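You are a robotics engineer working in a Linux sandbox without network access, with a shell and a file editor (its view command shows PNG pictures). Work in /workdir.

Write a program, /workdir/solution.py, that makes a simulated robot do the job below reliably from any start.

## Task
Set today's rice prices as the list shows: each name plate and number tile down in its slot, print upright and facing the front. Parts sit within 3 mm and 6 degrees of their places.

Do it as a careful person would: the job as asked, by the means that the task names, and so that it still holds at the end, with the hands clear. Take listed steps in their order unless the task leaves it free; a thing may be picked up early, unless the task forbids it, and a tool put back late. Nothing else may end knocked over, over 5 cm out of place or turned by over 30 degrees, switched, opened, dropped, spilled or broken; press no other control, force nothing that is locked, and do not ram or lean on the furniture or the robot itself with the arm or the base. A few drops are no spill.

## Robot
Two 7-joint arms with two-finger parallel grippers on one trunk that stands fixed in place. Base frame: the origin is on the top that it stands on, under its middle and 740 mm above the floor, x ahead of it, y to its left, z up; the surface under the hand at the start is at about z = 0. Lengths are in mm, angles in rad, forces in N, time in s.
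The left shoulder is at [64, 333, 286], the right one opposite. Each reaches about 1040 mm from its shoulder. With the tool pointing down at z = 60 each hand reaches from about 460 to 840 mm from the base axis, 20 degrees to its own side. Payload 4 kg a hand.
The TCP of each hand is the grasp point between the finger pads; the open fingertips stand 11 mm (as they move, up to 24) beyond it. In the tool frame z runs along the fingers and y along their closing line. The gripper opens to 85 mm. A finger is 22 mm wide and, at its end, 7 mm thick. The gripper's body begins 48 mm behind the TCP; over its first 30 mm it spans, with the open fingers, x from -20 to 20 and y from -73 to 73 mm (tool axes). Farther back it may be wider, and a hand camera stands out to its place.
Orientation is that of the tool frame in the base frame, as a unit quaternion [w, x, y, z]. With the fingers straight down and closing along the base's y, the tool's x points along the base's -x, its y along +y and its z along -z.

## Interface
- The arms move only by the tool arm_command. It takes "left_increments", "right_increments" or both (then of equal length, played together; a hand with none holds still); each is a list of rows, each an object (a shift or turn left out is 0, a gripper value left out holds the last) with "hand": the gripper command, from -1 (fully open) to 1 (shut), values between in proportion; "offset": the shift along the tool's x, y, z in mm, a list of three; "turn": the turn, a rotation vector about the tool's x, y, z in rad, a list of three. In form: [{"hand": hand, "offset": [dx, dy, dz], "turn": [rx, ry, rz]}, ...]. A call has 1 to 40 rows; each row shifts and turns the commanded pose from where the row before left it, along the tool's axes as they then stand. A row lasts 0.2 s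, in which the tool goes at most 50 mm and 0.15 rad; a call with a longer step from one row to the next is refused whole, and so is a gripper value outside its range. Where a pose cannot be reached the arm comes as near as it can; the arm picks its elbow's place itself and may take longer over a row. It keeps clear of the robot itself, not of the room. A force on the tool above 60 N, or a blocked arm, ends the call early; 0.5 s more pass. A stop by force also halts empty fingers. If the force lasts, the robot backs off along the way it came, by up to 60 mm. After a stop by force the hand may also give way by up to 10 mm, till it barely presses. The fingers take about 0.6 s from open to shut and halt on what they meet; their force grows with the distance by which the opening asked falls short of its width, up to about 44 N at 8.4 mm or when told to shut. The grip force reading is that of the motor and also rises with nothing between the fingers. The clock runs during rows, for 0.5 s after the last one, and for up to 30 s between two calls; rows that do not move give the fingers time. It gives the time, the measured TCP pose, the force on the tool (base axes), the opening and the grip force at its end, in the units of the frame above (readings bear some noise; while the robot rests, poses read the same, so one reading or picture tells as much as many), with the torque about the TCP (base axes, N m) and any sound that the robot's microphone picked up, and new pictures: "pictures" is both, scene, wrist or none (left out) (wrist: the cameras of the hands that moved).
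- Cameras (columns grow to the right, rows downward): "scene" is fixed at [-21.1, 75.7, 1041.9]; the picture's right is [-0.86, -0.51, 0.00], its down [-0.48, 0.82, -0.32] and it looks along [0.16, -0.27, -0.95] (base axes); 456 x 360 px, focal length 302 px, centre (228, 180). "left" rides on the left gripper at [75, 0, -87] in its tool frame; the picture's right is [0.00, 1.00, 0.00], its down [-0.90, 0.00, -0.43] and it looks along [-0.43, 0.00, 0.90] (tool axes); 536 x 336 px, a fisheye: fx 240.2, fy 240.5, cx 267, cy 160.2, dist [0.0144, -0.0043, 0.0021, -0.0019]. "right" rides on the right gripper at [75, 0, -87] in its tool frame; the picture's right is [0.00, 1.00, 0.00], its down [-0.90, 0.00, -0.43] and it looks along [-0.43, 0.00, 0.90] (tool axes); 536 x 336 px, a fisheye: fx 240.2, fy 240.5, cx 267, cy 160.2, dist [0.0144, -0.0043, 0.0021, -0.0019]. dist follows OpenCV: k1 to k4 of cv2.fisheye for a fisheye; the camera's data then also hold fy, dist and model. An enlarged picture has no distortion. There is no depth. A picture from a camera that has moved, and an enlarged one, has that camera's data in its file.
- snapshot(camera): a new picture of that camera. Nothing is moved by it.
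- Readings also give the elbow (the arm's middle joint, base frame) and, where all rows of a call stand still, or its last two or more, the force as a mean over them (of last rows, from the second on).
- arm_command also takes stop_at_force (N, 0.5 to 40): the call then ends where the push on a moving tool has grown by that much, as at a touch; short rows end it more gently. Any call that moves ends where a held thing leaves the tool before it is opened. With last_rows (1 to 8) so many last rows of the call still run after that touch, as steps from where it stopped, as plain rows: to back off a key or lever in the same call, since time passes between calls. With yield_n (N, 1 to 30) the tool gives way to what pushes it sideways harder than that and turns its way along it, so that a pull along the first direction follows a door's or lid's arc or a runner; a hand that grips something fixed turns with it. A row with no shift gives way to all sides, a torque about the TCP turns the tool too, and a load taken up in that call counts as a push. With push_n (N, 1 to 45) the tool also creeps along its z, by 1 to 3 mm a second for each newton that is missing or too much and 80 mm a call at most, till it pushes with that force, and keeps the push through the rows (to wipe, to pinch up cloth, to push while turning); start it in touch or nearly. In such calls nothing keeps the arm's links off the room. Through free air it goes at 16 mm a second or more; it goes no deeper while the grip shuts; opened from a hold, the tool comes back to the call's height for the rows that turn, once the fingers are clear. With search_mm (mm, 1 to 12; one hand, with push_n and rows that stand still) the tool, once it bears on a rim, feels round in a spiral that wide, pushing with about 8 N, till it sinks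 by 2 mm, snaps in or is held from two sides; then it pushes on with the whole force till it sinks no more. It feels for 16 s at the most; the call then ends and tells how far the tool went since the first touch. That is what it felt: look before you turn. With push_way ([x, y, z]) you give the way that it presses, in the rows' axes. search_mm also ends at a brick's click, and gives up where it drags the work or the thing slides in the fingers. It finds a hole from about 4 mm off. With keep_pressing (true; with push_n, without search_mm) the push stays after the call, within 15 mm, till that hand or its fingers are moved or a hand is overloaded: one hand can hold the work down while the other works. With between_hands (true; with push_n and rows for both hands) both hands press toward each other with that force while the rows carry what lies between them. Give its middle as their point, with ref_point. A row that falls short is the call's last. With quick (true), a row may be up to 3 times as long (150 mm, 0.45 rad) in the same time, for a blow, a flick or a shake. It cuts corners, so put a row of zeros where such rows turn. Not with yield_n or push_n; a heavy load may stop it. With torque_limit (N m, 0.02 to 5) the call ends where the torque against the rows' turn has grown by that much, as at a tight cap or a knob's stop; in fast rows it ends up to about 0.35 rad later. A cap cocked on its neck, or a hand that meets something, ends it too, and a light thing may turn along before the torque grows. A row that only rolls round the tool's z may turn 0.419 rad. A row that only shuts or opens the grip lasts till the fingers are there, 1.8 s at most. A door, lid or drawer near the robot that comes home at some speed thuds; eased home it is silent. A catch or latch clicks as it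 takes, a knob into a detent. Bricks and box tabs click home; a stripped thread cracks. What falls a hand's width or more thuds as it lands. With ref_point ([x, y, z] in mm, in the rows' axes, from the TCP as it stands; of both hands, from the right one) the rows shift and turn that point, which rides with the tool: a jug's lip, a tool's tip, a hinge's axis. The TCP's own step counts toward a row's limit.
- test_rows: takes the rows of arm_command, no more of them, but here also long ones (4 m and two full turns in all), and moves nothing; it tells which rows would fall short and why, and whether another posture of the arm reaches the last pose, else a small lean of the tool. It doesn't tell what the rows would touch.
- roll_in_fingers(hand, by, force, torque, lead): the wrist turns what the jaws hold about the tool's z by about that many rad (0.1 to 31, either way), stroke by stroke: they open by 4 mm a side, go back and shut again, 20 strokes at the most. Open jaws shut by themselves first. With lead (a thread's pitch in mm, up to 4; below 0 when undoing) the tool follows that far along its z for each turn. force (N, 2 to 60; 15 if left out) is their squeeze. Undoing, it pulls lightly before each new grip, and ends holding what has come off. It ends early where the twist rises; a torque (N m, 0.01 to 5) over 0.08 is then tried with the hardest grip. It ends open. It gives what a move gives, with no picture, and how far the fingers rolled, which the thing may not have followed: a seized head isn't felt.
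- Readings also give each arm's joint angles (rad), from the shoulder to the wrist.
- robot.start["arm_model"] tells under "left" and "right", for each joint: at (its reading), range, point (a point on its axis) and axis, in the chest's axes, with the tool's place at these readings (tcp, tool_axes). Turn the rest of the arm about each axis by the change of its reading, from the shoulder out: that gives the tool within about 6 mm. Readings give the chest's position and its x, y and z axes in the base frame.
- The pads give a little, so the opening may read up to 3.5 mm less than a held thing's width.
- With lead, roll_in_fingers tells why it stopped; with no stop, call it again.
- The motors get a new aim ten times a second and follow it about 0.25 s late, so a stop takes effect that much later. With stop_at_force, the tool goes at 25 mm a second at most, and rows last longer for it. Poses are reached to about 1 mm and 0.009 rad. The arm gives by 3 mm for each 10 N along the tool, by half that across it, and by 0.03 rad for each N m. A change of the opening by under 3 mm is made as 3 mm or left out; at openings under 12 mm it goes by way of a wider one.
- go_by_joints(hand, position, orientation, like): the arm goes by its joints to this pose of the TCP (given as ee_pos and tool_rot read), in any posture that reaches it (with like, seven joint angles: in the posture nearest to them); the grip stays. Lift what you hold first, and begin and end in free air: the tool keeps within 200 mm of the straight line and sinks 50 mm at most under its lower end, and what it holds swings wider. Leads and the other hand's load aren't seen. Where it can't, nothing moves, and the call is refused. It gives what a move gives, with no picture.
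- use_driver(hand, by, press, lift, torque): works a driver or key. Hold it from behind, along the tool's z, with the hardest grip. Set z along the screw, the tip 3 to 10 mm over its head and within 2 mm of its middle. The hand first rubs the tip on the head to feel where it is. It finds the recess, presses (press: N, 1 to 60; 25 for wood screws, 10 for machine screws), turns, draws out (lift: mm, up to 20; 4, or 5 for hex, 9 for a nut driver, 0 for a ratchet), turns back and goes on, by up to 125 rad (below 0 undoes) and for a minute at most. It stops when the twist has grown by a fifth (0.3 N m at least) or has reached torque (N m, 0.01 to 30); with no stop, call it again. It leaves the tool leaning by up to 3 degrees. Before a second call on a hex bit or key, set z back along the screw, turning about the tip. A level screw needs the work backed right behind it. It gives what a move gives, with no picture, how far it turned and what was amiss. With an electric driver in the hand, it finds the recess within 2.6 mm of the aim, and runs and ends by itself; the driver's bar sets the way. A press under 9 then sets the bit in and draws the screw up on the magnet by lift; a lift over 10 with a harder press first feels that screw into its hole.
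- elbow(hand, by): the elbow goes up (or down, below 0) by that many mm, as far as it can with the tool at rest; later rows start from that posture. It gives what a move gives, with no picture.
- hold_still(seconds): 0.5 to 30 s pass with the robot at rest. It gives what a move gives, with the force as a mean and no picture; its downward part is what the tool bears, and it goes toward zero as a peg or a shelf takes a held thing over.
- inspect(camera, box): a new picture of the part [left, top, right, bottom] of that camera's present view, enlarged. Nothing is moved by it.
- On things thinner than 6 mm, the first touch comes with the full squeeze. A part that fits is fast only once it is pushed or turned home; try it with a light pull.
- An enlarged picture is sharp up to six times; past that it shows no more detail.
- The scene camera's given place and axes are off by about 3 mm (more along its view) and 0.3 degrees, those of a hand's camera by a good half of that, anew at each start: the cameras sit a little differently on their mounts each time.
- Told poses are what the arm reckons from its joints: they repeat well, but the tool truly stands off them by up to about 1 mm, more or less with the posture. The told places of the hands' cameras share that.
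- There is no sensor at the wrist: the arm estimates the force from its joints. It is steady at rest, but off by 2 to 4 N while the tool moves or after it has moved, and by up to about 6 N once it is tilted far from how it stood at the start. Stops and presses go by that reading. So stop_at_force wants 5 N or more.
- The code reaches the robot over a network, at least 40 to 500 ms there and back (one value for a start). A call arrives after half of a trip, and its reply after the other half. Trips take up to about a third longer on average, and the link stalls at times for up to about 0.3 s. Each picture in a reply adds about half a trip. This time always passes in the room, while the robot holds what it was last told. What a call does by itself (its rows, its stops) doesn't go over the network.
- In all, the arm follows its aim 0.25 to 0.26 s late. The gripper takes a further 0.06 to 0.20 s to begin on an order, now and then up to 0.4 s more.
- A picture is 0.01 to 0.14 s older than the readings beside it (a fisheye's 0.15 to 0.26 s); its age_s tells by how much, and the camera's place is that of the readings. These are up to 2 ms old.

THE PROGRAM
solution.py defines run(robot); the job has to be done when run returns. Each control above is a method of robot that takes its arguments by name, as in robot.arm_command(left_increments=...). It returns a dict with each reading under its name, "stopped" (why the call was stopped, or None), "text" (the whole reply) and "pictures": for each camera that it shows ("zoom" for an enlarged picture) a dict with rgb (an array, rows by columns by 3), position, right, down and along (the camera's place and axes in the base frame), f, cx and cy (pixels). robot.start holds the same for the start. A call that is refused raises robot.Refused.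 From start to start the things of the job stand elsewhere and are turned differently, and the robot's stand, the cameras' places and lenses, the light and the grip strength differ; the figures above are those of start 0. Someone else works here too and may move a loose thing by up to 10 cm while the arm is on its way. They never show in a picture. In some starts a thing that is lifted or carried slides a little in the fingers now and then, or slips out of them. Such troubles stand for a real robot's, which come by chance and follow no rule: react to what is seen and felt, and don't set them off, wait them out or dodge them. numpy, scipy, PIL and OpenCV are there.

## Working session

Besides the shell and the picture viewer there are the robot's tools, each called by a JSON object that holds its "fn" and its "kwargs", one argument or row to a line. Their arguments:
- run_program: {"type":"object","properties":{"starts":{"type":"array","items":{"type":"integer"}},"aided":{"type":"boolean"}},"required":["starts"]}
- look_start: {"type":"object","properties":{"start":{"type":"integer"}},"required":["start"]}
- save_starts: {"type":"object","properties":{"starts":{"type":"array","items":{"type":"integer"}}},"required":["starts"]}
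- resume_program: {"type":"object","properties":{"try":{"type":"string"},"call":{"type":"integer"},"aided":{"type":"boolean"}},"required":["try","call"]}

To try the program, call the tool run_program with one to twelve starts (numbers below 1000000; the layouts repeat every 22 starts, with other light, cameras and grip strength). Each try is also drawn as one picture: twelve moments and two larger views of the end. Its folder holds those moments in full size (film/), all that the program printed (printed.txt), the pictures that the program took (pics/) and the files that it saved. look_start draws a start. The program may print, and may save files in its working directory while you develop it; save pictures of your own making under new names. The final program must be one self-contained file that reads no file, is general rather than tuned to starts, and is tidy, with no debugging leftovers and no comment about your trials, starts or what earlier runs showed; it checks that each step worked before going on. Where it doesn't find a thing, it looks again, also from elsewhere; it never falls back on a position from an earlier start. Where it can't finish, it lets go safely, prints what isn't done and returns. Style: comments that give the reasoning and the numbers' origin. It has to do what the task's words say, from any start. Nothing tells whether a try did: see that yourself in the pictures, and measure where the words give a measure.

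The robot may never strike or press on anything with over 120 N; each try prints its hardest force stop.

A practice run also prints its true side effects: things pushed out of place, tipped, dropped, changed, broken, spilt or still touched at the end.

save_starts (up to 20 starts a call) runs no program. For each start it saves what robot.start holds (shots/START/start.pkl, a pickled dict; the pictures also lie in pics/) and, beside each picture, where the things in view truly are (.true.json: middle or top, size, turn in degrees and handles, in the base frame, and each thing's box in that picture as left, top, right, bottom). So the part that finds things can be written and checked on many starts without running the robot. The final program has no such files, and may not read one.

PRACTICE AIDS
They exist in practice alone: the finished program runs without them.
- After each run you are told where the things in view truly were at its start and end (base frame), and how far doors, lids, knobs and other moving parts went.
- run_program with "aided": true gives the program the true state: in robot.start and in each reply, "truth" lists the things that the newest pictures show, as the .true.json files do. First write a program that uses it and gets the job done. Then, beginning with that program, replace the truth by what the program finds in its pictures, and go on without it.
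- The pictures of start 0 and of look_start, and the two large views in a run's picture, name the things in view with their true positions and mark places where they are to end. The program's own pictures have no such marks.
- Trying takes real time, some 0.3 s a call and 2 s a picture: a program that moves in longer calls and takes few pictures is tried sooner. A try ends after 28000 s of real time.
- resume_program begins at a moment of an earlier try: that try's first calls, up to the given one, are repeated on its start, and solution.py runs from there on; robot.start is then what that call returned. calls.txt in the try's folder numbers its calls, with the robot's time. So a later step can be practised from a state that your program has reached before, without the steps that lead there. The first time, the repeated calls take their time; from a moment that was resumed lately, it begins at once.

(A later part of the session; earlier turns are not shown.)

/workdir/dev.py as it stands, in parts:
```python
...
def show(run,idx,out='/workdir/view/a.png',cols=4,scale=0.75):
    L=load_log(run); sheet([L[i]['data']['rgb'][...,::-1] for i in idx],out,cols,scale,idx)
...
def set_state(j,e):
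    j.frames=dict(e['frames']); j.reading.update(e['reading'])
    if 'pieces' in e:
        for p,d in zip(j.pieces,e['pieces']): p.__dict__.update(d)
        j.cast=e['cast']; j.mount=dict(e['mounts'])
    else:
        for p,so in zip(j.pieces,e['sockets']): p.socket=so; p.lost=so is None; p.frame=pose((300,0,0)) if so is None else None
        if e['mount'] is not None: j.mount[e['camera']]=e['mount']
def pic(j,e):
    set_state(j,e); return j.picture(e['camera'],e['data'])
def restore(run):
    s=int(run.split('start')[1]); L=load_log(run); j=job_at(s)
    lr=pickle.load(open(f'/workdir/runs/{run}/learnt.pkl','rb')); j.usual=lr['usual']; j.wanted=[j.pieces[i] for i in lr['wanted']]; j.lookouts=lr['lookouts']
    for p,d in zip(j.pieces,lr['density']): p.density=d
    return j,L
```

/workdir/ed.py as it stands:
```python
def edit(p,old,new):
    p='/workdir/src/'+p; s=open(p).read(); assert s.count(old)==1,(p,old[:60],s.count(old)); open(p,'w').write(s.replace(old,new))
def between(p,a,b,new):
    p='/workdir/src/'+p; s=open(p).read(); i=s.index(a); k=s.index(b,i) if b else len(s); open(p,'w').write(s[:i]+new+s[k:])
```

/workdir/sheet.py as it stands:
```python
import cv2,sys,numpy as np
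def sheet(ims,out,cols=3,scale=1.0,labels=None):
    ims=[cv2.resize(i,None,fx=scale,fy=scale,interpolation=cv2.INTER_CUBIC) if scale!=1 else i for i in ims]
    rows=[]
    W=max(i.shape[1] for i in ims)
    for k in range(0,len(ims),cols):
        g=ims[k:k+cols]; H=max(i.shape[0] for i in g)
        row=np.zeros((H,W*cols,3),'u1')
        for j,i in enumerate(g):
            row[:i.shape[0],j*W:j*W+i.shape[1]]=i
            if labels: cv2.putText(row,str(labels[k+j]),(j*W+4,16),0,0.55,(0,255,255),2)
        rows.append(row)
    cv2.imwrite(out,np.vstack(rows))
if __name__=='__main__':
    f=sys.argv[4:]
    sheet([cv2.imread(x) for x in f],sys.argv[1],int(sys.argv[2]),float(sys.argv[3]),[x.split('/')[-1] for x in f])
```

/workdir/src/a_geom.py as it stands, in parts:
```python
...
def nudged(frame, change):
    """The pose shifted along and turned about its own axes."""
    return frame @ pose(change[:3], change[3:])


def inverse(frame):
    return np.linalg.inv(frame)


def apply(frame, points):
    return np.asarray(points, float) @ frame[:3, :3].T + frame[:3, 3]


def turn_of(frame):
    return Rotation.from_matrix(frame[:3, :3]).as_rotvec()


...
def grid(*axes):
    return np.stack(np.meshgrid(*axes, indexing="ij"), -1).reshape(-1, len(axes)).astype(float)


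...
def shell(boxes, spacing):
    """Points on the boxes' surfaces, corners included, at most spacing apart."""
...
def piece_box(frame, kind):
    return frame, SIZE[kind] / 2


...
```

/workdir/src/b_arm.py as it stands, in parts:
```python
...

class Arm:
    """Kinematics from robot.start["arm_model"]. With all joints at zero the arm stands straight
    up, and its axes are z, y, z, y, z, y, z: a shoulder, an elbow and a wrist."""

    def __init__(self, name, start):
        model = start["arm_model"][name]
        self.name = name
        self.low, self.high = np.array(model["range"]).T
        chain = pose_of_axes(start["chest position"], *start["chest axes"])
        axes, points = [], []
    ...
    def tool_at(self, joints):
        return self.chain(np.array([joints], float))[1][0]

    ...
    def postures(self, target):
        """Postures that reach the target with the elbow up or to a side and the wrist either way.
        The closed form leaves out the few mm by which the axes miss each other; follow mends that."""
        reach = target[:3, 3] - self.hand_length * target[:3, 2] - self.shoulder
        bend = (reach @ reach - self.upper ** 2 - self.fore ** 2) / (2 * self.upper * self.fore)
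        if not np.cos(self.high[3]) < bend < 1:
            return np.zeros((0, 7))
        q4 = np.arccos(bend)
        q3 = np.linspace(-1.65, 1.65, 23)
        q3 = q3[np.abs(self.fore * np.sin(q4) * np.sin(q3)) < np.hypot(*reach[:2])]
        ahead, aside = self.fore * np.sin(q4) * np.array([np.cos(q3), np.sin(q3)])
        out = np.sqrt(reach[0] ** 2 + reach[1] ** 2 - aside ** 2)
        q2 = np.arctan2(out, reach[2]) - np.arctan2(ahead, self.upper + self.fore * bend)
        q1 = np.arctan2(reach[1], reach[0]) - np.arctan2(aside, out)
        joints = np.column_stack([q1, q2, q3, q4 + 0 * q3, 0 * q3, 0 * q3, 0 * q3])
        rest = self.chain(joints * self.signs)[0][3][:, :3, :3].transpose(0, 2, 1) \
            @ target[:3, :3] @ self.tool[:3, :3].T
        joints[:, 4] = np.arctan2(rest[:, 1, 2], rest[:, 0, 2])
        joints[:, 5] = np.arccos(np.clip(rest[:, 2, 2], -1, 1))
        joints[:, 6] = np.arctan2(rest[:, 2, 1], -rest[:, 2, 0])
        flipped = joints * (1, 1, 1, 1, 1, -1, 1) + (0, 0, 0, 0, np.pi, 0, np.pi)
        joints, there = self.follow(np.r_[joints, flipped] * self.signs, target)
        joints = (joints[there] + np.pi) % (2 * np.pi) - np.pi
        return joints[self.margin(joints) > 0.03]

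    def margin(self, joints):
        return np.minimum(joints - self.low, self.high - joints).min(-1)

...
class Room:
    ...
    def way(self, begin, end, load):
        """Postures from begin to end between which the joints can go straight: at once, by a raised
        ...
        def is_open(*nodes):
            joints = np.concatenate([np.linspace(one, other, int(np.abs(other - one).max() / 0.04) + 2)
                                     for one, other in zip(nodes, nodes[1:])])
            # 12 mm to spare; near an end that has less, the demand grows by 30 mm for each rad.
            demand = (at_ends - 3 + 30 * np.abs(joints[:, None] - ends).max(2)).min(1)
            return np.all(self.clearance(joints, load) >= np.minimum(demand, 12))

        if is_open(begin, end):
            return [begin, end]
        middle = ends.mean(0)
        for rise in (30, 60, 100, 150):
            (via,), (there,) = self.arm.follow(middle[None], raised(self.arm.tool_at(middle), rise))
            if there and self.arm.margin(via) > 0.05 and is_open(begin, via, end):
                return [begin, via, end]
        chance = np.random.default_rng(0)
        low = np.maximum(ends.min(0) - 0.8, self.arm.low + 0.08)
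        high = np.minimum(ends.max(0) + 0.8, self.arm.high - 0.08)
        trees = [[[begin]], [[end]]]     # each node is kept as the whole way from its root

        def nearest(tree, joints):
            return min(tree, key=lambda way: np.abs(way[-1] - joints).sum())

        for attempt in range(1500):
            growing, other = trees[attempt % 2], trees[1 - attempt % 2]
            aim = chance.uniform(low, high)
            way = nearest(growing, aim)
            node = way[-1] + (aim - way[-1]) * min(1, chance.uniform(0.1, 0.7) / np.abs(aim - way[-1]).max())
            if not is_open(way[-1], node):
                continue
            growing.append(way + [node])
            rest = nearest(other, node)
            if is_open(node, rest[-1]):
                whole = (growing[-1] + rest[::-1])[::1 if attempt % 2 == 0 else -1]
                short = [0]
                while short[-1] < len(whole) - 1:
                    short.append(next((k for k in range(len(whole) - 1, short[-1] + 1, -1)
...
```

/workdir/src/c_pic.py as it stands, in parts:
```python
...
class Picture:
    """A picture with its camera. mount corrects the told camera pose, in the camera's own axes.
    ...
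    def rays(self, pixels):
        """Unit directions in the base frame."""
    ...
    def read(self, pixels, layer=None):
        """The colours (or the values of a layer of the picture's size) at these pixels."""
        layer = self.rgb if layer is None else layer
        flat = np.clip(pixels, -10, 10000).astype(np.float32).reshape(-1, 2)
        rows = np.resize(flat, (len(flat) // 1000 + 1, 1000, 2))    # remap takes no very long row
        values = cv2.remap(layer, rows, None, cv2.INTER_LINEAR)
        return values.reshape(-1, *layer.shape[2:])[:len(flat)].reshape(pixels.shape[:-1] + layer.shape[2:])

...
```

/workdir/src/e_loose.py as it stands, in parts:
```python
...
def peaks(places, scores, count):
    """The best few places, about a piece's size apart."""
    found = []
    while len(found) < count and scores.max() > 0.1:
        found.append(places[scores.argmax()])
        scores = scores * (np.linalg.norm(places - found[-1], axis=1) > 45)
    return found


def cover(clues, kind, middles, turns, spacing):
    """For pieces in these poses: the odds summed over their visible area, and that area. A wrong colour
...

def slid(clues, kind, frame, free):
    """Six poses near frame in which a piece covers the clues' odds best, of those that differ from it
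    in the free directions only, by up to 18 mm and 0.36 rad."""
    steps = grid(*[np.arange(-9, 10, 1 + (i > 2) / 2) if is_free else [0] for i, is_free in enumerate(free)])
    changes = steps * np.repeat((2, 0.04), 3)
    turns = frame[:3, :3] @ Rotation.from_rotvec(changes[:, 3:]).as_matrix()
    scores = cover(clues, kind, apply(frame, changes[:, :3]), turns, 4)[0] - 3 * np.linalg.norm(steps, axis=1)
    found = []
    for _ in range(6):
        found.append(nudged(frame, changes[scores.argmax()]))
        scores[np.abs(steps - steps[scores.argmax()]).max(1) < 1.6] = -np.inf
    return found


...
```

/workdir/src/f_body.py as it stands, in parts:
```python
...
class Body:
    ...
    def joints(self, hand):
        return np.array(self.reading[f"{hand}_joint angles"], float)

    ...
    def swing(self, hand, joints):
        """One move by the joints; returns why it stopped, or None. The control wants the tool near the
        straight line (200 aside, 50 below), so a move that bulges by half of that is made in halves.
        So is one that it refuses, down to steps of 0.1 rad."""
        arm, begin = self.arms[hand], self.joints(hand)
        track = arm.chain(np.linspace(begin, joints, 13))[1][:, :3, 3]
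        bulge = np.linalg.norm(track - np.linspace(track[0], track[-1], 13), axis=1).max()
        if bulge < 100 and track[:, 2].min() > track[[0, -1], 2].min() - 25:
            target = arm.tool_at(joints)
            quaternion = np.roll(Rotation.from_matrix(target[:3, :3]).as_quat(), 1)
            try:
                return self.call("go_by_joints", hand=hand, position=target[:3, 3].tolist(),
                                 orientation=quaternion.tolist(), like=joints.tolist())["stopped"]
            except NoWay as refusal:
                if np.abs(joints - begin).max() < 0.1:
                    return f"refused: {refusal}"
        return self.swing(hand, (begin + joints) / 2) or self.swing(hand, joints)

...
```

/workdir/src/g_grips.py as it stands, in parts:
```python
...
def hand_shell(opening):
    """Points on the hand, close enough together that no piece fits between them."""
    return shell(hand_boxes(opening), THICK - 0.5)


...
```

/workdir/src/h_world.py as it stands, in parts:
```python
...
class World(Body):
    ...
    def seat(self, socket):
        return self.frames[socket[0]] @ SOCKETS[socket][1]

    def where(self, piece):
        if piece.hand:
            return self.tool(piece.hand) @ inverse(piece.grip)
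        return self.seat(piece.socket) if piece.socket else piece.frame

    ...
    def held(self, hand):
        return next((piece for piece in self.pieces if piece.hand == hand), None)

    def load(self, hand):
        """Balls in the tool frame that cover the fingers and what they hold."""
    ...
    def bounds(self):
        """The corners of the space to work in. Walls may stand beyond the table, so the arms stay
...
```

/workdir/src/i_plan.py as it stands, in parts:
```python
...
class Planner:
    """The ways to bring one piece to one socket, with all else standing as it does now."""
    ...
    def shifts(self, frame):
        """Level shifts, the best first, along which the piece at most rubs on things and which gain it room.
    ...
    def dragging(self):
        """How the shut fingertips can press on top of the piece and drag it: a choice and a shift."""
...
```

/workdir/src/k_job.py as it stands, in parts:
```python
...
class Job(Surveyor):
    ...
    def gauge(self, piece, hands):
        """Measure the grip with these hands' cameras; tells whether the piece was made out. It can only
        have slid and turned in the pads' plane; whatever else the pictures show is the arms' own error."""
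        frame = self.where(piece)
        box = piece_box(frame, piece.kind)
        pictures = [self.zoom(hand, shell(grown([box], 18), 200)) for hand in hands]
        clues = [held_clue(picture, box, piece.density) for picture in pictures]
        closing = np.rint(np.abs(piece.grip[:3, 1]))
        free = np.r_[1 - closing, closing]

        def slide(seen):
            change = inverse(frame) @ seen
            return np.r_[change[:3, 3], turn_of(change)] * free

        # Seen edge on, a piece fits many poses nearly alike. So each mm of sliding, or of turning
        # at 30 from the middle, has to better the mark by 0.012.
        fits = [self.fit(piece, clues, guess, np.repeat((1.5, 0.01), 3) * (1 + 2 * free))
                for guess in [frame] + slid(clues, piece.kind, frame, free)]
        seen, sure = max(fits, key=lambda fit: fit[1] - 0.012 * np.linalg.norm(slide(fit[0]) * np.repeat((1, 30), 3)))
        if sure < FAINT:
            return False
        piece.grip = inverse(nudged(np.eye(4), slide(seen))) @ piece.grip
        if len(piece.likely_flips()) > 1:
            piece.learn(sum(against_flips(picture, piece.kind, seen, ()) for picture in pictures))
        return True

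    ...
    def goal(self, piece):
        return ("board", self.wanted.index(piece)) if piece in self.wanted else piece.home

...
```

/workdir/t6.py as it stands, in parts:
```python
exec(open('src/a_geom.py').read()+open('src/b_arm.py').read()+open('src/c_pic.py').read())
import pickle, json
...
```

{"fn": "run_program", "kwargs": {
  "starts": [44],
  "aided": true
}}

```text
start 44: the program ran to its end; ended at 108 s after 32 calls; force stops 0; side effects: none; picture: runs/031_start44/film.png
truly, at the start (base frame, mm): red rice plate middle [191.0, 189.0, 48.0], turned -80.0 degrees; white rice plate middle [135.0, 179.0, 48.0], turned -80.0 degrees; brown rice plate middle [212.0, 71.0, 48.0], turned -80.0 degrees; sticky rice plate middle [157.0, 61.0, 48.0], turned -80.0 degrees; number five tile middle [284.0, -346.0, 48.0], turned -101.0 degrees; number two tile middle [234.0, -337.0, 48.0], turned -101.0 degrees; number four tile middle [185.0, -327.0, 48.0], turned -101.0 degrees; number four tile middle [270.0, -415.0, 48.0], turned -101.0 degrees; number eight tile middle [221.0, -406.0, 48.0], turned -101.0 degrees; number seven tile middle [172.0, -396.0, 48.0], turned -101.0 degrees; number six tile middle [257.0, -484.0, 48.0], turned -101.0 degrees; number six tile middle [159.0, -465.0, 48.0], turned -101.0 degrees; rice price list middle [589.0, -213.0, 173.0], turned -84.0 degrees; salt carton middle [577.0, -697.0, 45.0], turned -86.0 degrees; number three tile middle [208.0, -474.0, 48.0], turned -101.0 degrees; right clip middle [584.0, 114.0, 53.0], turned to -0.0 degrees (shut 0.0, open 100.0)
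truly, at the end (base frame, mm): red rice plate middle [191.0, 189.0, 48.0], turned -80.0 degrees; white rice plate middle [135.0, 179.0, 48.0], turned -80.0 degrees; brown rice plate middle [212.0, 71.0, 48.0], turned -80.0 degrees; sticky rice plate middle [157.0, 61.0, 48.0], turned -80.0 degrees; number five tile middle [284.0, -346.0, 48.0], turned -101.0 degrees; number two tile middle [234.0, -337.0, 48.0], turned -101.0 degrees; number four tile middle [185.0, -327.0, 48.0], turned -101.0 degrees; number four tile middle [270.0, -415.0, 48.0], turned -101.0 degrees; number eight tile middle [221.0, -406.0, 48.0], turned -101.0 degrees; number seven tile middle [172.0, -396.0, 48.0], turned -101.0 degrees; number six tile middle [257.0, -484.0, 48.0], turned -101.0 degrees; number six tile middle [159.0, -465.0, 48.0], turned -101.0 degrees; number three tile middle [208.0, -474.0, 48.0], turned -101.0 degrees
truly, parts that move: right clip turns from 0 (shut) to 100 (open) degrees: -0 at the start, -0 to -0 on the way, -0 at the end
dt 3.7 f [2.7, 0.2, -5.0] 
[ 0.82  0.14  0.17  1.79 -0.15  0.54  0.24] off [-0.04 -0.   -0.05 -0.    0.01  0.   -0.  ] dt 3.0 f [2.0, -0.8, -2.3] 
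[ 0.84 -0.01  0.2   1.76  0.31 -0.02  0.31] off [-0.03  0.   -0.03 -0.   -0.    0.    0.01] dt 2.4 f [3.1, 0.4, -5.6] 
[0.85 0.11 0.24 1.67 0.78 0.57 0.16] off [-0.   -0.    0.    0.   -0.   -0.01  0.  ] dt 2.5 f [2.2, -2.5, -3.5] 
[ 0.94  0.01  0.24  1.73  0.16 -0.    0.12] off [-0.14  0.   -0.14  0.    0.13 -0.   -0.13] dt 3.4 f [2.0, -1.2, -4.7] 
[ 0.98 -0.09  0.12  1.69  1.22 -0.38  0.06] off [-0.07  0.   -0.06  0.   -0.01 -0.01  0.  ] dt 3.4 f [1.9, 0.5, -3.4] 
[ 0.9   0.01  0.22  1.79  0.68 -0.    0.17] off [-0.13  0.   -0.13 -0.    0.07 -0.   -0.07] dt 2.5 f [2.6, -0.3, -4.0] 
[ 1.01 -0.01  0.19  1.75 -0.4   0.48  0.05] off [-0.22  0.01 -0.22 -0.   -0.02  0.    0.02] dt 4.1 f [1.4, 0.6, -2.8] 
[ 0.89  0.02  0.26  1.77  0.34 -0.03  0.78] off [-0.17  0.01 -0.17 -0.01 -0.    0.    0.01] dt 2.8 f [2.6, -0.3, -5.8] 
[0.89 0.07 0.21 1.74 1.2  0.45 0.25] off [ 0.03  0.    0.03  0.    0.01 -0.   -0.01] dt 3.6 f [2.7, -1.3, -4.8] 
[ 0.86  0.01  0.15  1.78  1.06 -0.03 -0.49] off [ 0.05 -0.    0.05  0.   -0.12  0.01  0.12] dt 2.8 f [2.7, -0.8, -4.7] 
[0.96 0.23 0.15 1.69 1.01 0.37 0.1 ] off [-0.05  0.   -0.06 -0.    0.04  0.01 -0.03] dt 2.5 f [2.4, -1.2, -3.3] 
[ 0.93 -0.01  0.21  1.74  0.35 -0.01 -0.04] off [-0.15  0.01 -0.15 -0.01  0.13  0.01 -0.13] dt 2.8 f [4.2, -0.2, -5.1] 
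[0.9  0.04 0.15 1.82 0.56 0.44 0.4 ] off [-0.14  0.   -0.14 -0.    0.01  0.   -0.01] dt 2.4 f [2.0, -1.7, -3.3] 
[ 0.88 -0.01  0.22  1.76  0.25  0.02  0.07] off [-0.2   0.   -0.2  -0.   -0.04 -0.01  0.04] dt 2.1 f [2.5, -0.3, -6.1] 
[ 0.79 -0.15  0.18  1.83 -0.22 -0.43 -0.39] off [ 0.01 -0.    0.01  0.   -0.   -0.   -0.  ] dt 2.3 f [2.8, 0.1, -4.9] 
[ 0.94 -0.01  0.17  1.76  0.81  0.01  0.84] off [-0.14  0.01 -0.15 -0.    0.11  0.   -0.11] dt 4.2 f [2.4, -0.6, -3.8] 
[0.92 0.07 0.19 1.75 0.68 0.45 0.3 ] off [-0.13  0.   -0.14 -0.    0.02  0.   -0.01] dt 2.5 f [3.3, -2.3, -4.4] 
[0.82 0.02 0.17 1.69 0.79 0.03 0.4 ] off [-0.08  0.   -0.09 -0.    0.05  0.01 -0.06] dt 2.0 f [2.6, -0.9, -4.9] 
[ 0.92 -0.15  0.34  1.79 -0.2  -0.53  0.28] off [-0.06  0.   -0.05 -0.    0.01  0.01 -0.02] dt 3.6 f [2.4, 0.2, -6.0] 
[ 0.91 -0.01  0.26  1.8  -0.21  0.   -0.24] off [ 0.08 -0.    0.08  0.   -0.02 -0.    0.02] dt 2.3 f [2.2, -0.3, -3.7] 
[ 1.01 -0.09  0.23  1.7   1.88 -0.25 -0.07] off [ 0.   -0.   -0.   -0.    0.03  0.   -0.03] dt 6.8 f [3.1, -0.1, -3.6]
```

```bash
cd /workdir && cat > t69.py <<'E'
from dev import *
l=Picture(pickle.load(open('runs/030_start44/left0.pkl','rb')))
for px in ((270,25),(400,45),(500,82)):
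    r=l.rays(np.array(px)*336/360); print((l.eye-r*l.eye[2]/r[2]).round())
j,L=restore('028_start44'); set_state(j,L[62]); piece=j.held('left'); arm=j.arms['left']; print(j.bounds())
a=np.array([0.333, -0.024, 0.223, 2.157, 0.628, 0.005, 0.257]); b=np.array([0.185, 0.094, 0.204, 2.138, -0.131, 0.452, 0.124])
for q in np.linspace(a,b,6):
    T=arm.tool_at(q); print(apply(T@inverse(piece.grip),shell([piece_box(np.eye(4),'plate')],100))[:,0].max().round(),apply(T,hand_shell(7.))[:,0].max().round())
print(L[61]['reading']['left_joint angles'],L[62]['reading']['left_joint angles'])
E
OMP_NUM_THREADS=1 python3 t69.py; ls runs/028_start44/film; grep -n "put ('board', 6)" -A4 runs/028_start44/out.txt | cut -c1-200 | tail -5
```

```text
[744. 333.   0.]
[723. 124.  -0.]
[ 689. -107.    0.]
[[-300.   -745.77]
 [ 687.99  505.37]]
661.0 605.0
645.0 596.0
622.0 580.0
592.0 559.0
560.0 552.0
533.0 541.0
[0.335, -0.03, 0.297, 2.046, 2.309, -1.255, 0.298] [-0.133, 0.48, -0.101, 2.496, -1.475, 1.004, -0.197]
00_0s.png
01_41s.png
02_95s.png
03_138s.png
04_197s.png
05_315s.png
06_453s.png
07_712s.png
08_818s.png
09_977s.png
10_1143s.png
11_1269s.png
121:[714s c325 p61] put ('board', 6) left
122-[725s c329 p62] measure ('board', 6) moved [ 0.1 -1.   0.6] [ 0.   0.  -0.2] support 0.69
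123-[731s c331 p62]   feel short 5.3 [-3.2  0.4 -4.2] [-0.1 -0.9  0. ] f [0.8, 2.5, -0.2] stopped in row 8 (left hand): the force on the tool changed by as much as was asked; the commanded pose now li
124-[731s c331 p62]   insert True at [0.34 2.11 1.85]
125-[734s c334 p63]   top 0.17 | true white rice plate [-1.4  0.6 -0.4] tilt 0/0
```

View /workdir/runs/028_start44/film/07_712s.png

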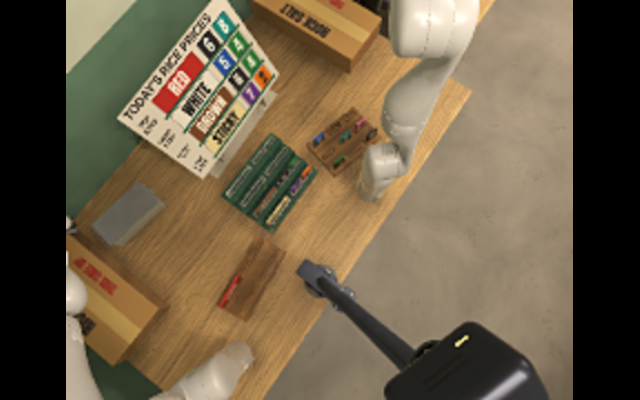

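```bash
cd /workdir && PYTHONPATH=/workdir python3 - <<'E'
from ed import *
edit('b_arm.py','''class Arm:
''','''def is_bent(joints):
    """With the wrist straight, two joints share an axis and the arm is unsteady. It may pass there, but not halt."""
    return np.abs(joints[..., 5]) > 0.15


class Arm:
''')
edit('b_arm.py','return joints[self.margin(joints) > 0.03]','return joints[(self.margin(joints) > 0.03) & is_bent(joints)]')
edit('b_arm.py','if there and self.arm.margin(via) > 0.05 and is_open','if there and self.arm.margin(via) > 0.05 and is_bent(via) and is_open')
edit('b_arm.py','if not is_open(way[-1], node):','if not (is_bent(node) and is_open(way[-1], node)):')
edit('f_body.py','''        return self.swing(hand, (begin + joints) / 2) or self.swing(hand, joints)''','''        halts = [begin + part * (joints - begin) for part in (0.5, 0.35, 0.65)]
        return self.swing(hand, next(filter(is_bent, halts), halts[0])) or self.swing(hand, joints)''')
edit('f_body.py','is made in halves.\n        So is one','is made in two.\n        So is one')
E
cat > t70.py <<'E'
from dev import *
import t37
j,L=restore('028_start41'); set_state(j,L[47]); piece=j.pieces[3]; frame=j.where(piece); print(piece,piece.lost,inverse(j.seat(('board',0)))@frame)
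P=Planner(j,piece,j.goal(piece)); print(P.shifts(frame)[:5]); t=time.time(); c,s=P.dragging(); print(bool(c),s,time.time()-t)
show('028_start41',[43,44,45,46],scale=0.6)
E
OMP_NUM_THREADS=1 python3 t70.py
```

```text
plate from seat 4 True [[ 1.   -0.   -0.   -1.78]
 [ 0.    0.95 -0.32 11.89]
 [ 0.    0.32  0.95 -1.03]
 [ 0.    0.    0.    1.  ]]
[]
False None 8.761329889297485
```

View /workdir/view/a.png

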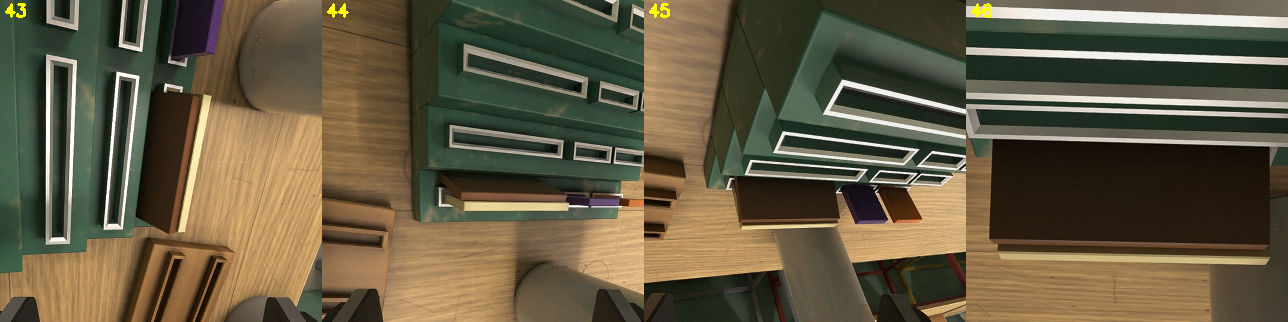

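```bash
cd /workdir && awk '/TEST drop plate from seat 3/{f=1} f' runs/028_start39/out.txt | grep -v "best_pose\|^plate from" | cut -c1-175 | head -42; echo; grep -B7 -A9 "did not go into" runs/028_start37/out.txt | grep -v "^plate from" | cut -c1-175 | head -18;  OMP_NUM_THREADS=1 python3 - <<'E'
from dev import *
show('028_start39',[81,82,83,85],scale=0.6)
E
```

```text
[1099s c451 p74] TEST drop plate from seat 3 at [292.82  45.56 175.52] part 0.51
[1100s c452 p74]    CALL arm_command: it slipped out of the fingers
   reply arm_command None ['heard: thud']
[1100s c452 p74] TROUBLE plate from seat 3: it slipped out of the fingers
[1100s c452 p74] SEARCH from [292.62  45.36 174.72]
[1146s c473 p80]   look_at 0.66
[1146s c473 p80] LOCATED None against [ 2. 38. 12. 38.] | true red rice plate [-0.8 -0.   0.6] tilt 0/1
[1146s c473 p80] --- take plate from seat 3 left cost 0.7 grip at [ 0.  0. 20.] way [ 0.  0. -1.] closing [0. 1. 0.]
[1172s c477 p81]   fit 0.76 [0.3 0.1 0.9] [-0.1  1.1 -0.2] | true red rice plate [-1.  -0.1 -0.4] tilt 0/1
[1175s c478 p81]   feel short 0.2 [0.2 0.1 0.2] [-0.  -0.2 -0.2] f [-0.4, -1.7, -0.1] None
[1180s c480 p81]   feel short 1.0 [-0.5  0.5  0.7] [0.1 0.2 0.2] f [0.4, -4.0, 1.4] None
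[1183s c482 p81] put ('board', 9) left
[1187s c485 p82] measure ('board', 9) moved [-0.1  1.   0.1] [ 0.  0. -0.] support 0.67
[1191s c487 p82]   feel short 26.0 [ -0.1  -0.1 -26. ] [0.  0.2 0.3] f [0.3, -2.7, 0.6] stopped in row 4 (left hand): the force on the tool changed by as much as was asked; th
[1192s c488 p82]   feel short 26.0 [ -0.3  -0.2 -26. ] [ 0.   0.2 -0. ] f [0.2, -2.3, 0.1] stopped in row 3 (left hand): the force on the tool changed by as much as was asked;
   reply arm_command None ['the left tool went since the first touch: [-1.5, 0.7, -0.5]']
[1210s c489 p82]   insert False at [-1.93  0.72 22.39]
[1212s c491 p82] TROUBLE plate from seat 3: it did not go into the socket
[1212s c491 p82] SHOW
[1237s c501 p83]   gauged False ['right'] [0. 0. 0.] [0. 0. 0.] against [ 2. 38. 12. 38.] | true red rice plate [-1.6  0.1  5. ] tilt 75/67
[1237s c501 p83] TROUBLE plate from seat 3: it cannot be made out in the fingers
[1237s c501 p83] put ('board', 9) left
[1262s c510 p84] measure ('board', 9) moved [-0.1 -0.2 -0. ] [ 0.  0. -0.] support 0.62
[1268s c514 p84]   feel short 25.7 [  0.1  -0.  -25.7] [0.  0.2 0. ] f [-0.6, -1.8, 0.3] stopped in row 4 (left hand): the force on the tool changed by as much as was asked; t
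[1270s c515 p84]   feel short 25.7 [  0.2  -0.1 -25.7] [0.  0.2 0. ] f [-0.6, -2.1, -0.3] stopped in row 3 (left hand): the force on the tool changed by as much as was asked; 
   reply arm_command None ['the left tool went since the first touch: [-3.9, -2.9, -0.4]']
[1287s c516 p84]   insert False at [-3.81 -2.61 22.1 ]
[1290s c518 p84] TROUBLE plate from seat 3: it did not go into the socket
[1290s c518 p84] SHOW
[1308s c526 p85]   gauged False ['right'] [0. 0. 0.] [0. 0. 0.] against [ 2. 38. 12. 38.] | true red rice plate [-1.6 -0.3  5.6] tilt 68/45
[1308s c526 p85] TROUBLE plate from seat 3: it cannot be made out in the fingers
[1308s c526 p85] put ('board', 9) left
[1331s c534 p86] measure ('board', 9) moved [-0.1  0.2  0.1] [0. 0. 0.] support 0.65
[1335s c536 p86]   feel short 25.5 [  0.2  -0.2 -25.5] [-0.  -0.2  0.1] f [-2.6, -1.8, -0.1] stopped in row 4 (left hand): the force on the tool changed by as much as was aske
[1336s c537 p86]   feel short 25.5 [  0.3  -0.1 -25.5] [-0.  -0.2  0.1] f [-1.3, -1.4, -0.1] stopped in row 3 (left hand): the force on the tool changed by as much as was aske
   reply arm_command None ['the left tool went since the first touch: [-3.0, -0.5, -0.3]']
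[1354s c538 p86]   insert False at [-3.44 -0.43 21.95]
[1356s c540 p86] TROUBLE plate from seat 3: it did not go into the socket
[1356s c540 p86] PUT DOWN
[1356s c540 p86] put ('plate', 3) left
[1362s c544 p87] measure ('plate', 3) moved [ 0.4  0.2 -0.3] [ 0.  0. -0.] support 0.71
[1366s c546 p87]   feel short 25.1 [ -0.2  -0.  -25.1] [-0.1 -0.1 -0.2] f [-1.3, -1.8, 0.3] stopped in row 4 (left hand): the force on the tool changed by as much as was asked

[925s c335 p59]   feel short 0.8 [ 0.6 -0.5  0.3] [ 0.1  0.1 -0.1] f [0.3, 0.6, 1.1] None
[928s c337 p59] put ('board', 3) left
[932s c340 p60] measure ('board', 3) moved [-0.4  0.2 -0.2] [ 0.  0. -0.] support 0.75
[937s c342 p60]   feel short 13.9 [ -0.8   0.2 -13.8] [-0.1 -0.4 -0.2] f [0.9, 1.7, 0.9] stopped in row 8 (left hand): the force on the tool changed by as much as was asked; t
[938s c343 p60]   feel short 14.2 [ -1.    0.3 -14.1] [ 0.1  0.2 -0.1] f [1.4, 1.3, 1.4] stopped in row 4 (left hand): the force on the tool changed by as much as was asked; t
   reply arm_command None ['the left tool went since the first touch: [-1.1, 0.0, -0.7]']
[955s c344 p60]   insert False at [-0.99 -0.71 10.53]
[958s c346 p60] TROUBLE plate from seat 4: it did not go into the socket
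[958s c346 p60] SHOW
[982s c356 p61]   gauged True ['right'] [ -0.1   0.  -10.4] [ 0.  -0.1  0. ] against [ 0. 99. 99. 99.] | true brown rice plate [ 0.2  0.2 -0.5] tilt 66/66
[982s c356 p61] put ('board', 3) left
[1006s c364 p62] measure ('board', 3) moved [-0.1  0.3  0. ] [ 0.  0. -0.] support 0.75
[1010s c366 p62]   feel short 6.4 [-0.7 -0.3 -6.3] [0.2 0.2 0.3] f [1.3, 1.1, 0.3] stopped in row 8 (left hand): the force on the tool changed by as much as was asked; the com
[1010s c366 p62]   insert True at [-0.37 -0.65  3.35]
[1014s c369 p63]   top 0.0 | true brown rice plate [ 1.5 -0.4 -0.2] tilt 0/0
[1014s c369 p63] TEST fake tile by [ 17.51 -20.14  -0.  ]
[1014s c369 p63] --- take tile from seat 9 right cost 4.9 grip at [-2.  0. 20.] way [ 0.34  0.   -0.94] closing [0. 1. 0.]
```

View /workdir/view/a.png

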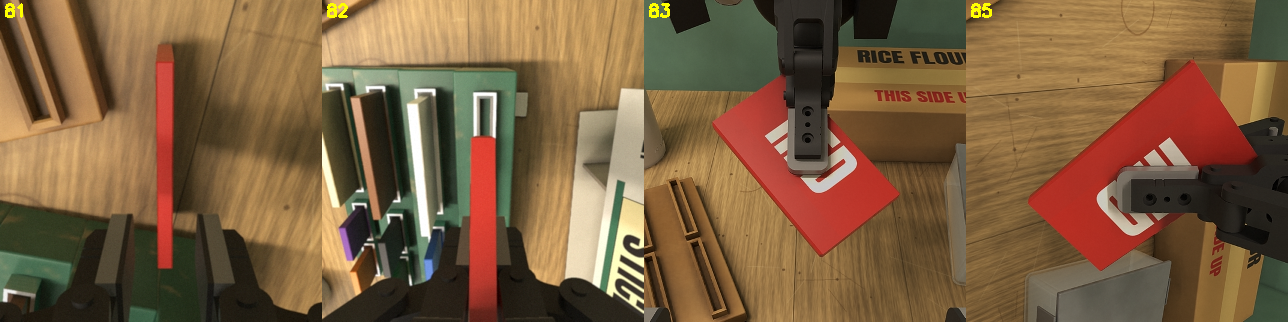

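```bash
cd /workdir && PYTHONPATH=/workdir python3 - <<'E'
from ed import *
between('e_loose.py','def slid(','    found = []\n    for _ in range(6):\n        found.append(nudged(frame, changes','''def slid(clues, kind, frame, free):
    """Six poses near frame in which a piece covers the clues' odds best, of those that differ from it
    in the free directions only, by up to 18 mm and nearly a quarter turn."""
    ticks = [np.arange(-9, 10)] * 3 + [np.arange(-36, 37, 1.5)] * 3
    steps = grid(*[tick if is_free else [0] for tick, is_free in zip(ticks, free)])
    changes = steps * np.repeat((2, 0.04), 3)
    middles, turns = apply(frame, changes[:, :3]), frame[:3, :3] @ Rotation.from_rotvec(changes[:, 3:]).as_matrix()
    scores = -3 * np.linalg.norm(steps, axis=1)
    for batch in np.array_split(np.arange(len(steps)), 30):
        scores[batch] += cover(clues, kind, middles[batch], turns[batch], 4)[0]
''')
between('k_job.py','        # Seen edge on, a piece fits many','        if sure < FAINT:\n            return False\n        piece.grip','''        def merit(fit):
            """Seen edge on, a piece fits many poses nearly alike. So each of the first 20 mm of sliding,
            or of turning at 30 from the middle, has to better the mark by 0.012."""
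            return fit[1] - 0.012 * min(np.linalg.norm(slide(fit[0]) * np.repeat((1, 30), 3)), 20)

        seen, sure = max((self.fit(piece, clues, guess, np.repeat((1.5, 0.01), 3) * (1 + 2 * free))
                          for guess in [frame] + slid(clues, piece.kind, frame, free)), key=merit)
''')
E
cat > t71.py <<'E'
from dev import *
import re
def near(e,pt):
    T=[t for t in e['truth'] or [] if 'rice plate' in t['name'] or 'tile' in t['name']]
    return min(T,key=lambda t:np.linalg.norm(np.array(t['centre'])-pt))
for run in sys.argv[1:]:
    j,L=restore(run)
    for m in re.finditer(r" p(\d+)\]   gauged \w+ [\[(](.*?)[\])] (.*)",open(f'runs/{run}/out.txt').read()):
        k=int(m[1]); hands=eval('['+m[2]+']'); ps=[pic(j,L[i]) for i in range(k-len(hands)+1,k+1)]
        piece=next(p for p in j.pieces if p.hand); it=iter(ps); j.zoom=lambda h,p:next(it); g=piece.grip; t0=time.time()
        ok=j.gauge(piece,hands); F=j.where(piece); t=near(L[k],F[:3,3]); D=g@inverse(piece.grip)
        print(run,k,ok,D[:3,3].round(1),np.degrees(turn_of(D)).round(1),'err',apply(inverse(F),t['centre']).round(1),t['tilt'],round(np.degrees(np.arccos(F[2,2]))),f'{time.time()-t0:.0f}s',flush=True)
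E
OMP_NUM_THREADS=1 python3 t71.py 028_start39 028_start37
```

```text
028_start39 42 True [-0.5 -1.8  0. ] [  -0.9 -180.    -0. ] err [-0.5  1.5 -0.2] 120 120 2s
028_start39 44 True [-0.9  2.   0. ] [-0.  -0.  -1.4] err [ 0.1  0.5 -0.4] 69 69 4s
028_start39 59 True [0.2 1.  0. ] [ 0.   0.  -7.2] err [ 0.2  0.1 -0. ] 67 69 5s
028_start39 83 True [-1.3  0.   5.1] [ 0.  50.9  0. ] err [-0.1  0.1 -0.3] 75 75 4s
028_start39 85 True [-1.9  0.   5.6] [ 0.  50.6  0. ] err [ 0.2 -0.3  0.2] 68 68 4s
028_start37 33 True [ 0.7 -4.3  0. ] [ 0.   0.  -0.8] err [-0.8  4.3  0. ] 61 60 2s
028_start37 35 True [1.  0.5 0. ] [0.  0.  0.3] err [-0.9  0.5  0.2] 99 98 3s
028_start37 50 True [-0.2  0.6  0. ] [0.  0.  0.4] err [-0.7 -0.3  0.1] 44 45 4s
028_start37 61 True [ -0.1   0.  -10.4] [ 0.  -0.1  0. ] err [ 0.2  0.2 -0.5] 66 66 3s
028_start37 110 True [-0.7  0.  -0.2] [ 0.  -0.6  0. ] err [ 0.3  0.2 -1.4] 120 120 6s
```

```bash
cd /workdir && cat build.sh && wc -l src/*.py && ./build.sh && python -c "import ast;ast.parse(open('solution.py').read())" && cat src/z_dev.py src/run.py
```

```text
#!/bin/bash
# ./build.sh [test file]: the development build; ./build.sh final: the real one
cd /workdir
if [ "$1" = final ]; then cat src/[a-y]_*.py src/run.py > solution.py
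elif [ -n "$1" ]; then cat src/[a-y]_*.py > solution.py; sed "/^#TEST/r $1" src/z_dev.py >> solution.py
else cat src/[a-y]_*.py src/z_dev.py > solution.py; fi
python3 -m py_compile solution.py
   216 src/a_geom.py
   227 src/b_arm.py
   123 src/c_pic.py
   255 src/d_fit.py
   189 src/e_loose.py
   126 src/f_body.py
    87 src/g_grips.py
   208 src/h_world.py
   276 src/i_plan.py
   326 src/j_survey.py
   380 src/k_job.py
     8 src/run.py
    89 src/z_dev.py
  2510 total
import pickle, time, traceback, sys, io, copy, os, json
np.set_printoptions(suppress=True, precision=2, linewidth=200)
def _xy(F): return np.array([F[0,3],F[1,3],F[2,3],np.degrees(yaw_of(F))])
def _d(A,B):
    D=inverse(A)@B; return f"{D[:3,3].round(1)} {np.degrees(turn_of(D)).round(1)}"
LIMIT=3200
class DevJob(Job):
    def __init__(self, robot):
        self.log=[]; self.truth={}; self.extra={}; self.ncalls=0; self.stage=''
        super().__init__(robot)
    def call(self, control, **a):
        self.ncalls+=1
        if self.reading['clock']>LIMIT: raise RuntimeError('time limit')
        try: return super().call(control, **a)
        except Trouble as e: self.note(f'   CALL {control}: {e}'); raise
        finally:
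            r=self.reading
            txt=[l for l in r['text'].split('\n') if not l.startswith(('left_','right_','chest','clock','taken')) and 'joints allow' not in l and 'f, cx and cy' not in l and 'stops so far' not in l]
            if (r['stopped'] or txt) and a.get('stop_at_force') is None: print('   reply',control,r['stopped'],txt)
    def picture(self, camera, data):
        p=super().picture(camera,data)
        self.log.append(dict(camera=camera,data={k:(cv2.imencode('.webp',v,[cv2.IMWRITE_WEBP_QUALITY,101])[1] if k=='rgb' else v) for k,v in data.items()},mounts=dict(self.mount),cast=dict(self.cast),frames=dict(self.frames),
            pieces=[{k:copy.copy(v) for k,v in q.__dict__.items() if k!='density'} for q in self.pieces],truth=self.reading.get('truth'),stage=self.stage,call=self.ncalls,parked=set(self.parked),
            reading={k:v for k,v in self.reading.items() if k not in('pictures','truth','text','arm_model')}))
        return p
    def note(self, text): print(f"[{self.reading['clock']:.0f}s c{self.ncalls} p{len(self.log)-1}] {text}")
    def near(self,point):
        T=[t for t in self.reading.get('truth') or [] if 'rice plate' in t['name'] or 'tile' in t['name']]
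        return min(T,key=lambda t:np.linalg.norm(np.array(t['centre'])-point)) if T else None
    def versus(self,F):
        t=self.near(F[:3,3])
        return f"| true {t['name']} {apply(inverse(F),t['centre']).round(1)} tilt {t['tilt']}/{np.degrees(np.arccos(np.clip(F[2,2],-1,1))):.0f}" if t else ''
    def survey(self):
        self.stage='survey'; super().survey()
        self.note(f"survey {[(k,_xy(F)) for k,F in self.frames.items()]} match {[p.home[1] for p in self.wanted]} gaps {np.array([tone_gap(p.tone,c) for p,c in zip(self.wanted,self.cells)])}")
        self.note(f"mounts {[_d(np.eye(4),self.mount[h]) for h in HANDS]}")
        self.learnt=dict(cells=self.cells,wanted=[self.pieces.index(p) for p in self.wanted],usual=self.usual,density=[p.density for p in self.pieces],lookouts=self.lookouts,nalbum=len(self.log))
    def measure(self,hand,socket):
        self.stage='measure'; before=self.frames[socket[0]]; p=super().measure(hand,socket); o=socket[0]
        self.note(f"measure {socket} moved {_d(before,self.frames[o])} support {self.thing(o).polish([p],self.frames[o],(.1,.1,.1,0,0,0),self.boxes(but=o))[1]:.2f}"); return p
    def shows_top(self,picture,piece):
        tone=top_tone(picture,piece.kind,self.where(piece))
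        self.note(f"  top {None if tone is None else round(float(tone_gap(shades(piece.tone),tone).min()),2)} {self.versus(self.where(piece))}"); return super().shows_top(picture,piece)
    def feel(self,hand,target):
        short=super().feel(hand,target); self.note(f"  feel short {short:.1f} {_d(target,self.tool(hand))} f {self.reading[hand+'_ft_force']} {self.reading['stopped']}"); return short
    def insert(self,hand,seated):
        ok=super().insert(hand,seated); self.note(f"  insert {ok} at {(self.tool(hand)-seated)[:3,3]}"); return ok
    def take(self,piece,c):
        self.note(f"--- take {piece} {c.hand} cost {c.cost:.1f} grip at {c.grip[:3,3].round()} way {c.grip[:3,2]} closing {c.grip[:3,1]}"); super().take(piece,c)
    def put(self,piece,c):
        self.note(f"put {c.socket} {c.hand}"); super().put(piece,c)
    def fit(self,piece,clues,frame,freedom):
        r=super().fit(piece,clues,frame,freedom)
        if self.stage not in('locate','gauge'): self.note(f"  fit {r[1]:.2f} {_d(self.where(piece),r[0])} {self.versus(r[0])}")
        return r
    def search(self,piece):
        self.stage='search'; self.note(f"SEARCH from {piece.frame[:3,3]}"); super().search(piece)
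        self.note(f"LOCATED {piece.socket} against {piece.against} {self.versus(self.where(piece))}")
    def best_pose(self,piece,pictures,place):
        F,sure=super().best_pose(piece,pictures,place); self.note(f"  best_pose near {place} n {len(pictures)}: {sure:.2f} at {F[:3,3]} up {F[2,:3]} {self.versus(F)}"); return F,sure
    def look_at(self,piece,place):
        self.stage='locate'; r=super().look_at(piece,place); self.stage='search'; self.note(f"  look_at {r[1]:.2f}"); return r
    def gauge(self,piece,hands):
        self.stage='gauge'; g=piece.grip; ok=super().gauge(piece,hands); self.note(f"  gauged {ok} {hands} {_d(inverse(g),inverse(piece.grip))} against {piece.against} {self.versus(self.where(piece))}"); return ok
    def drag(self,piece,c,shift):
        self.note(f"DRAG {c.hand} by {shift} way {(self.where(piece)@c.grip)[:3,2]} {self.versus(self.where(piece))}"); super().drag(piece,c,shift)
    def lay_down(self,piece): self.note('LAY DOWN'); super().lay_down(piece)
    def put_down(self,piece): self.note('PUT DOWN'); super().put_down(piece)
    def show(self,piece,planner): self.note('SHOW'); super().show(piece,planner)
    def hand_over(self,piece,planner): self.note('HAND OVER'); super().hand_over(piece,planner)
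    def check(self): self.stage='check'; self.note('check'); super().check()
    def is_there(self,hand,piece): self.stage='there'; return super().is_there(hand,piece)
    def advance(self,piece,goal):
        if getattr(self,'learnt',None) and 'states' in self.learnt: pass
        try: return super().advance(piece,goal)
        except Trouble as e: self.note(f"TROUBLE {piece}: {e}"); raise
        except ValueError: traceback.print_exc(file=sys.stdout); raise
Test=DevJob
#TEST

def run(robot):
    OLD=sys.stdout; BUF=sys.stdout=io.StringIO()
    job=Test(robot); t0=time.process_time()
    try: job.work(); job.finish()
    except Exception: traceback.print_exc(file=sys.stdout)
    print('END undone',[str(p) for p in job.undone()],'cpu',round(time.process_time()-t0),'clock',job.reading['clock'])
    [pickle.dump(job.log[k:k+100],open(f'log{k//100 or str()}.pkl','wb')) for k in range(0,len(job.log),100)]; pickle.dump(getattr(job,'learnt',None),open('learnt.pkl','wb'))
    out=BUF.getvalue(); open('out.txt','w').write(out); sys.stdout=OLD
    print('\n'.join(l[:160] for l in out.split('\n') if any(k in l for k in ('TROUBLE','Trouble','Error','END','not seen','looking again','TEST'))))
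def run(robot):
    job = Job(robot)
    try:
        job.work()
    except MISHAPS as trouble:
        print(trouble)
    job.finish()
    job.report()
```

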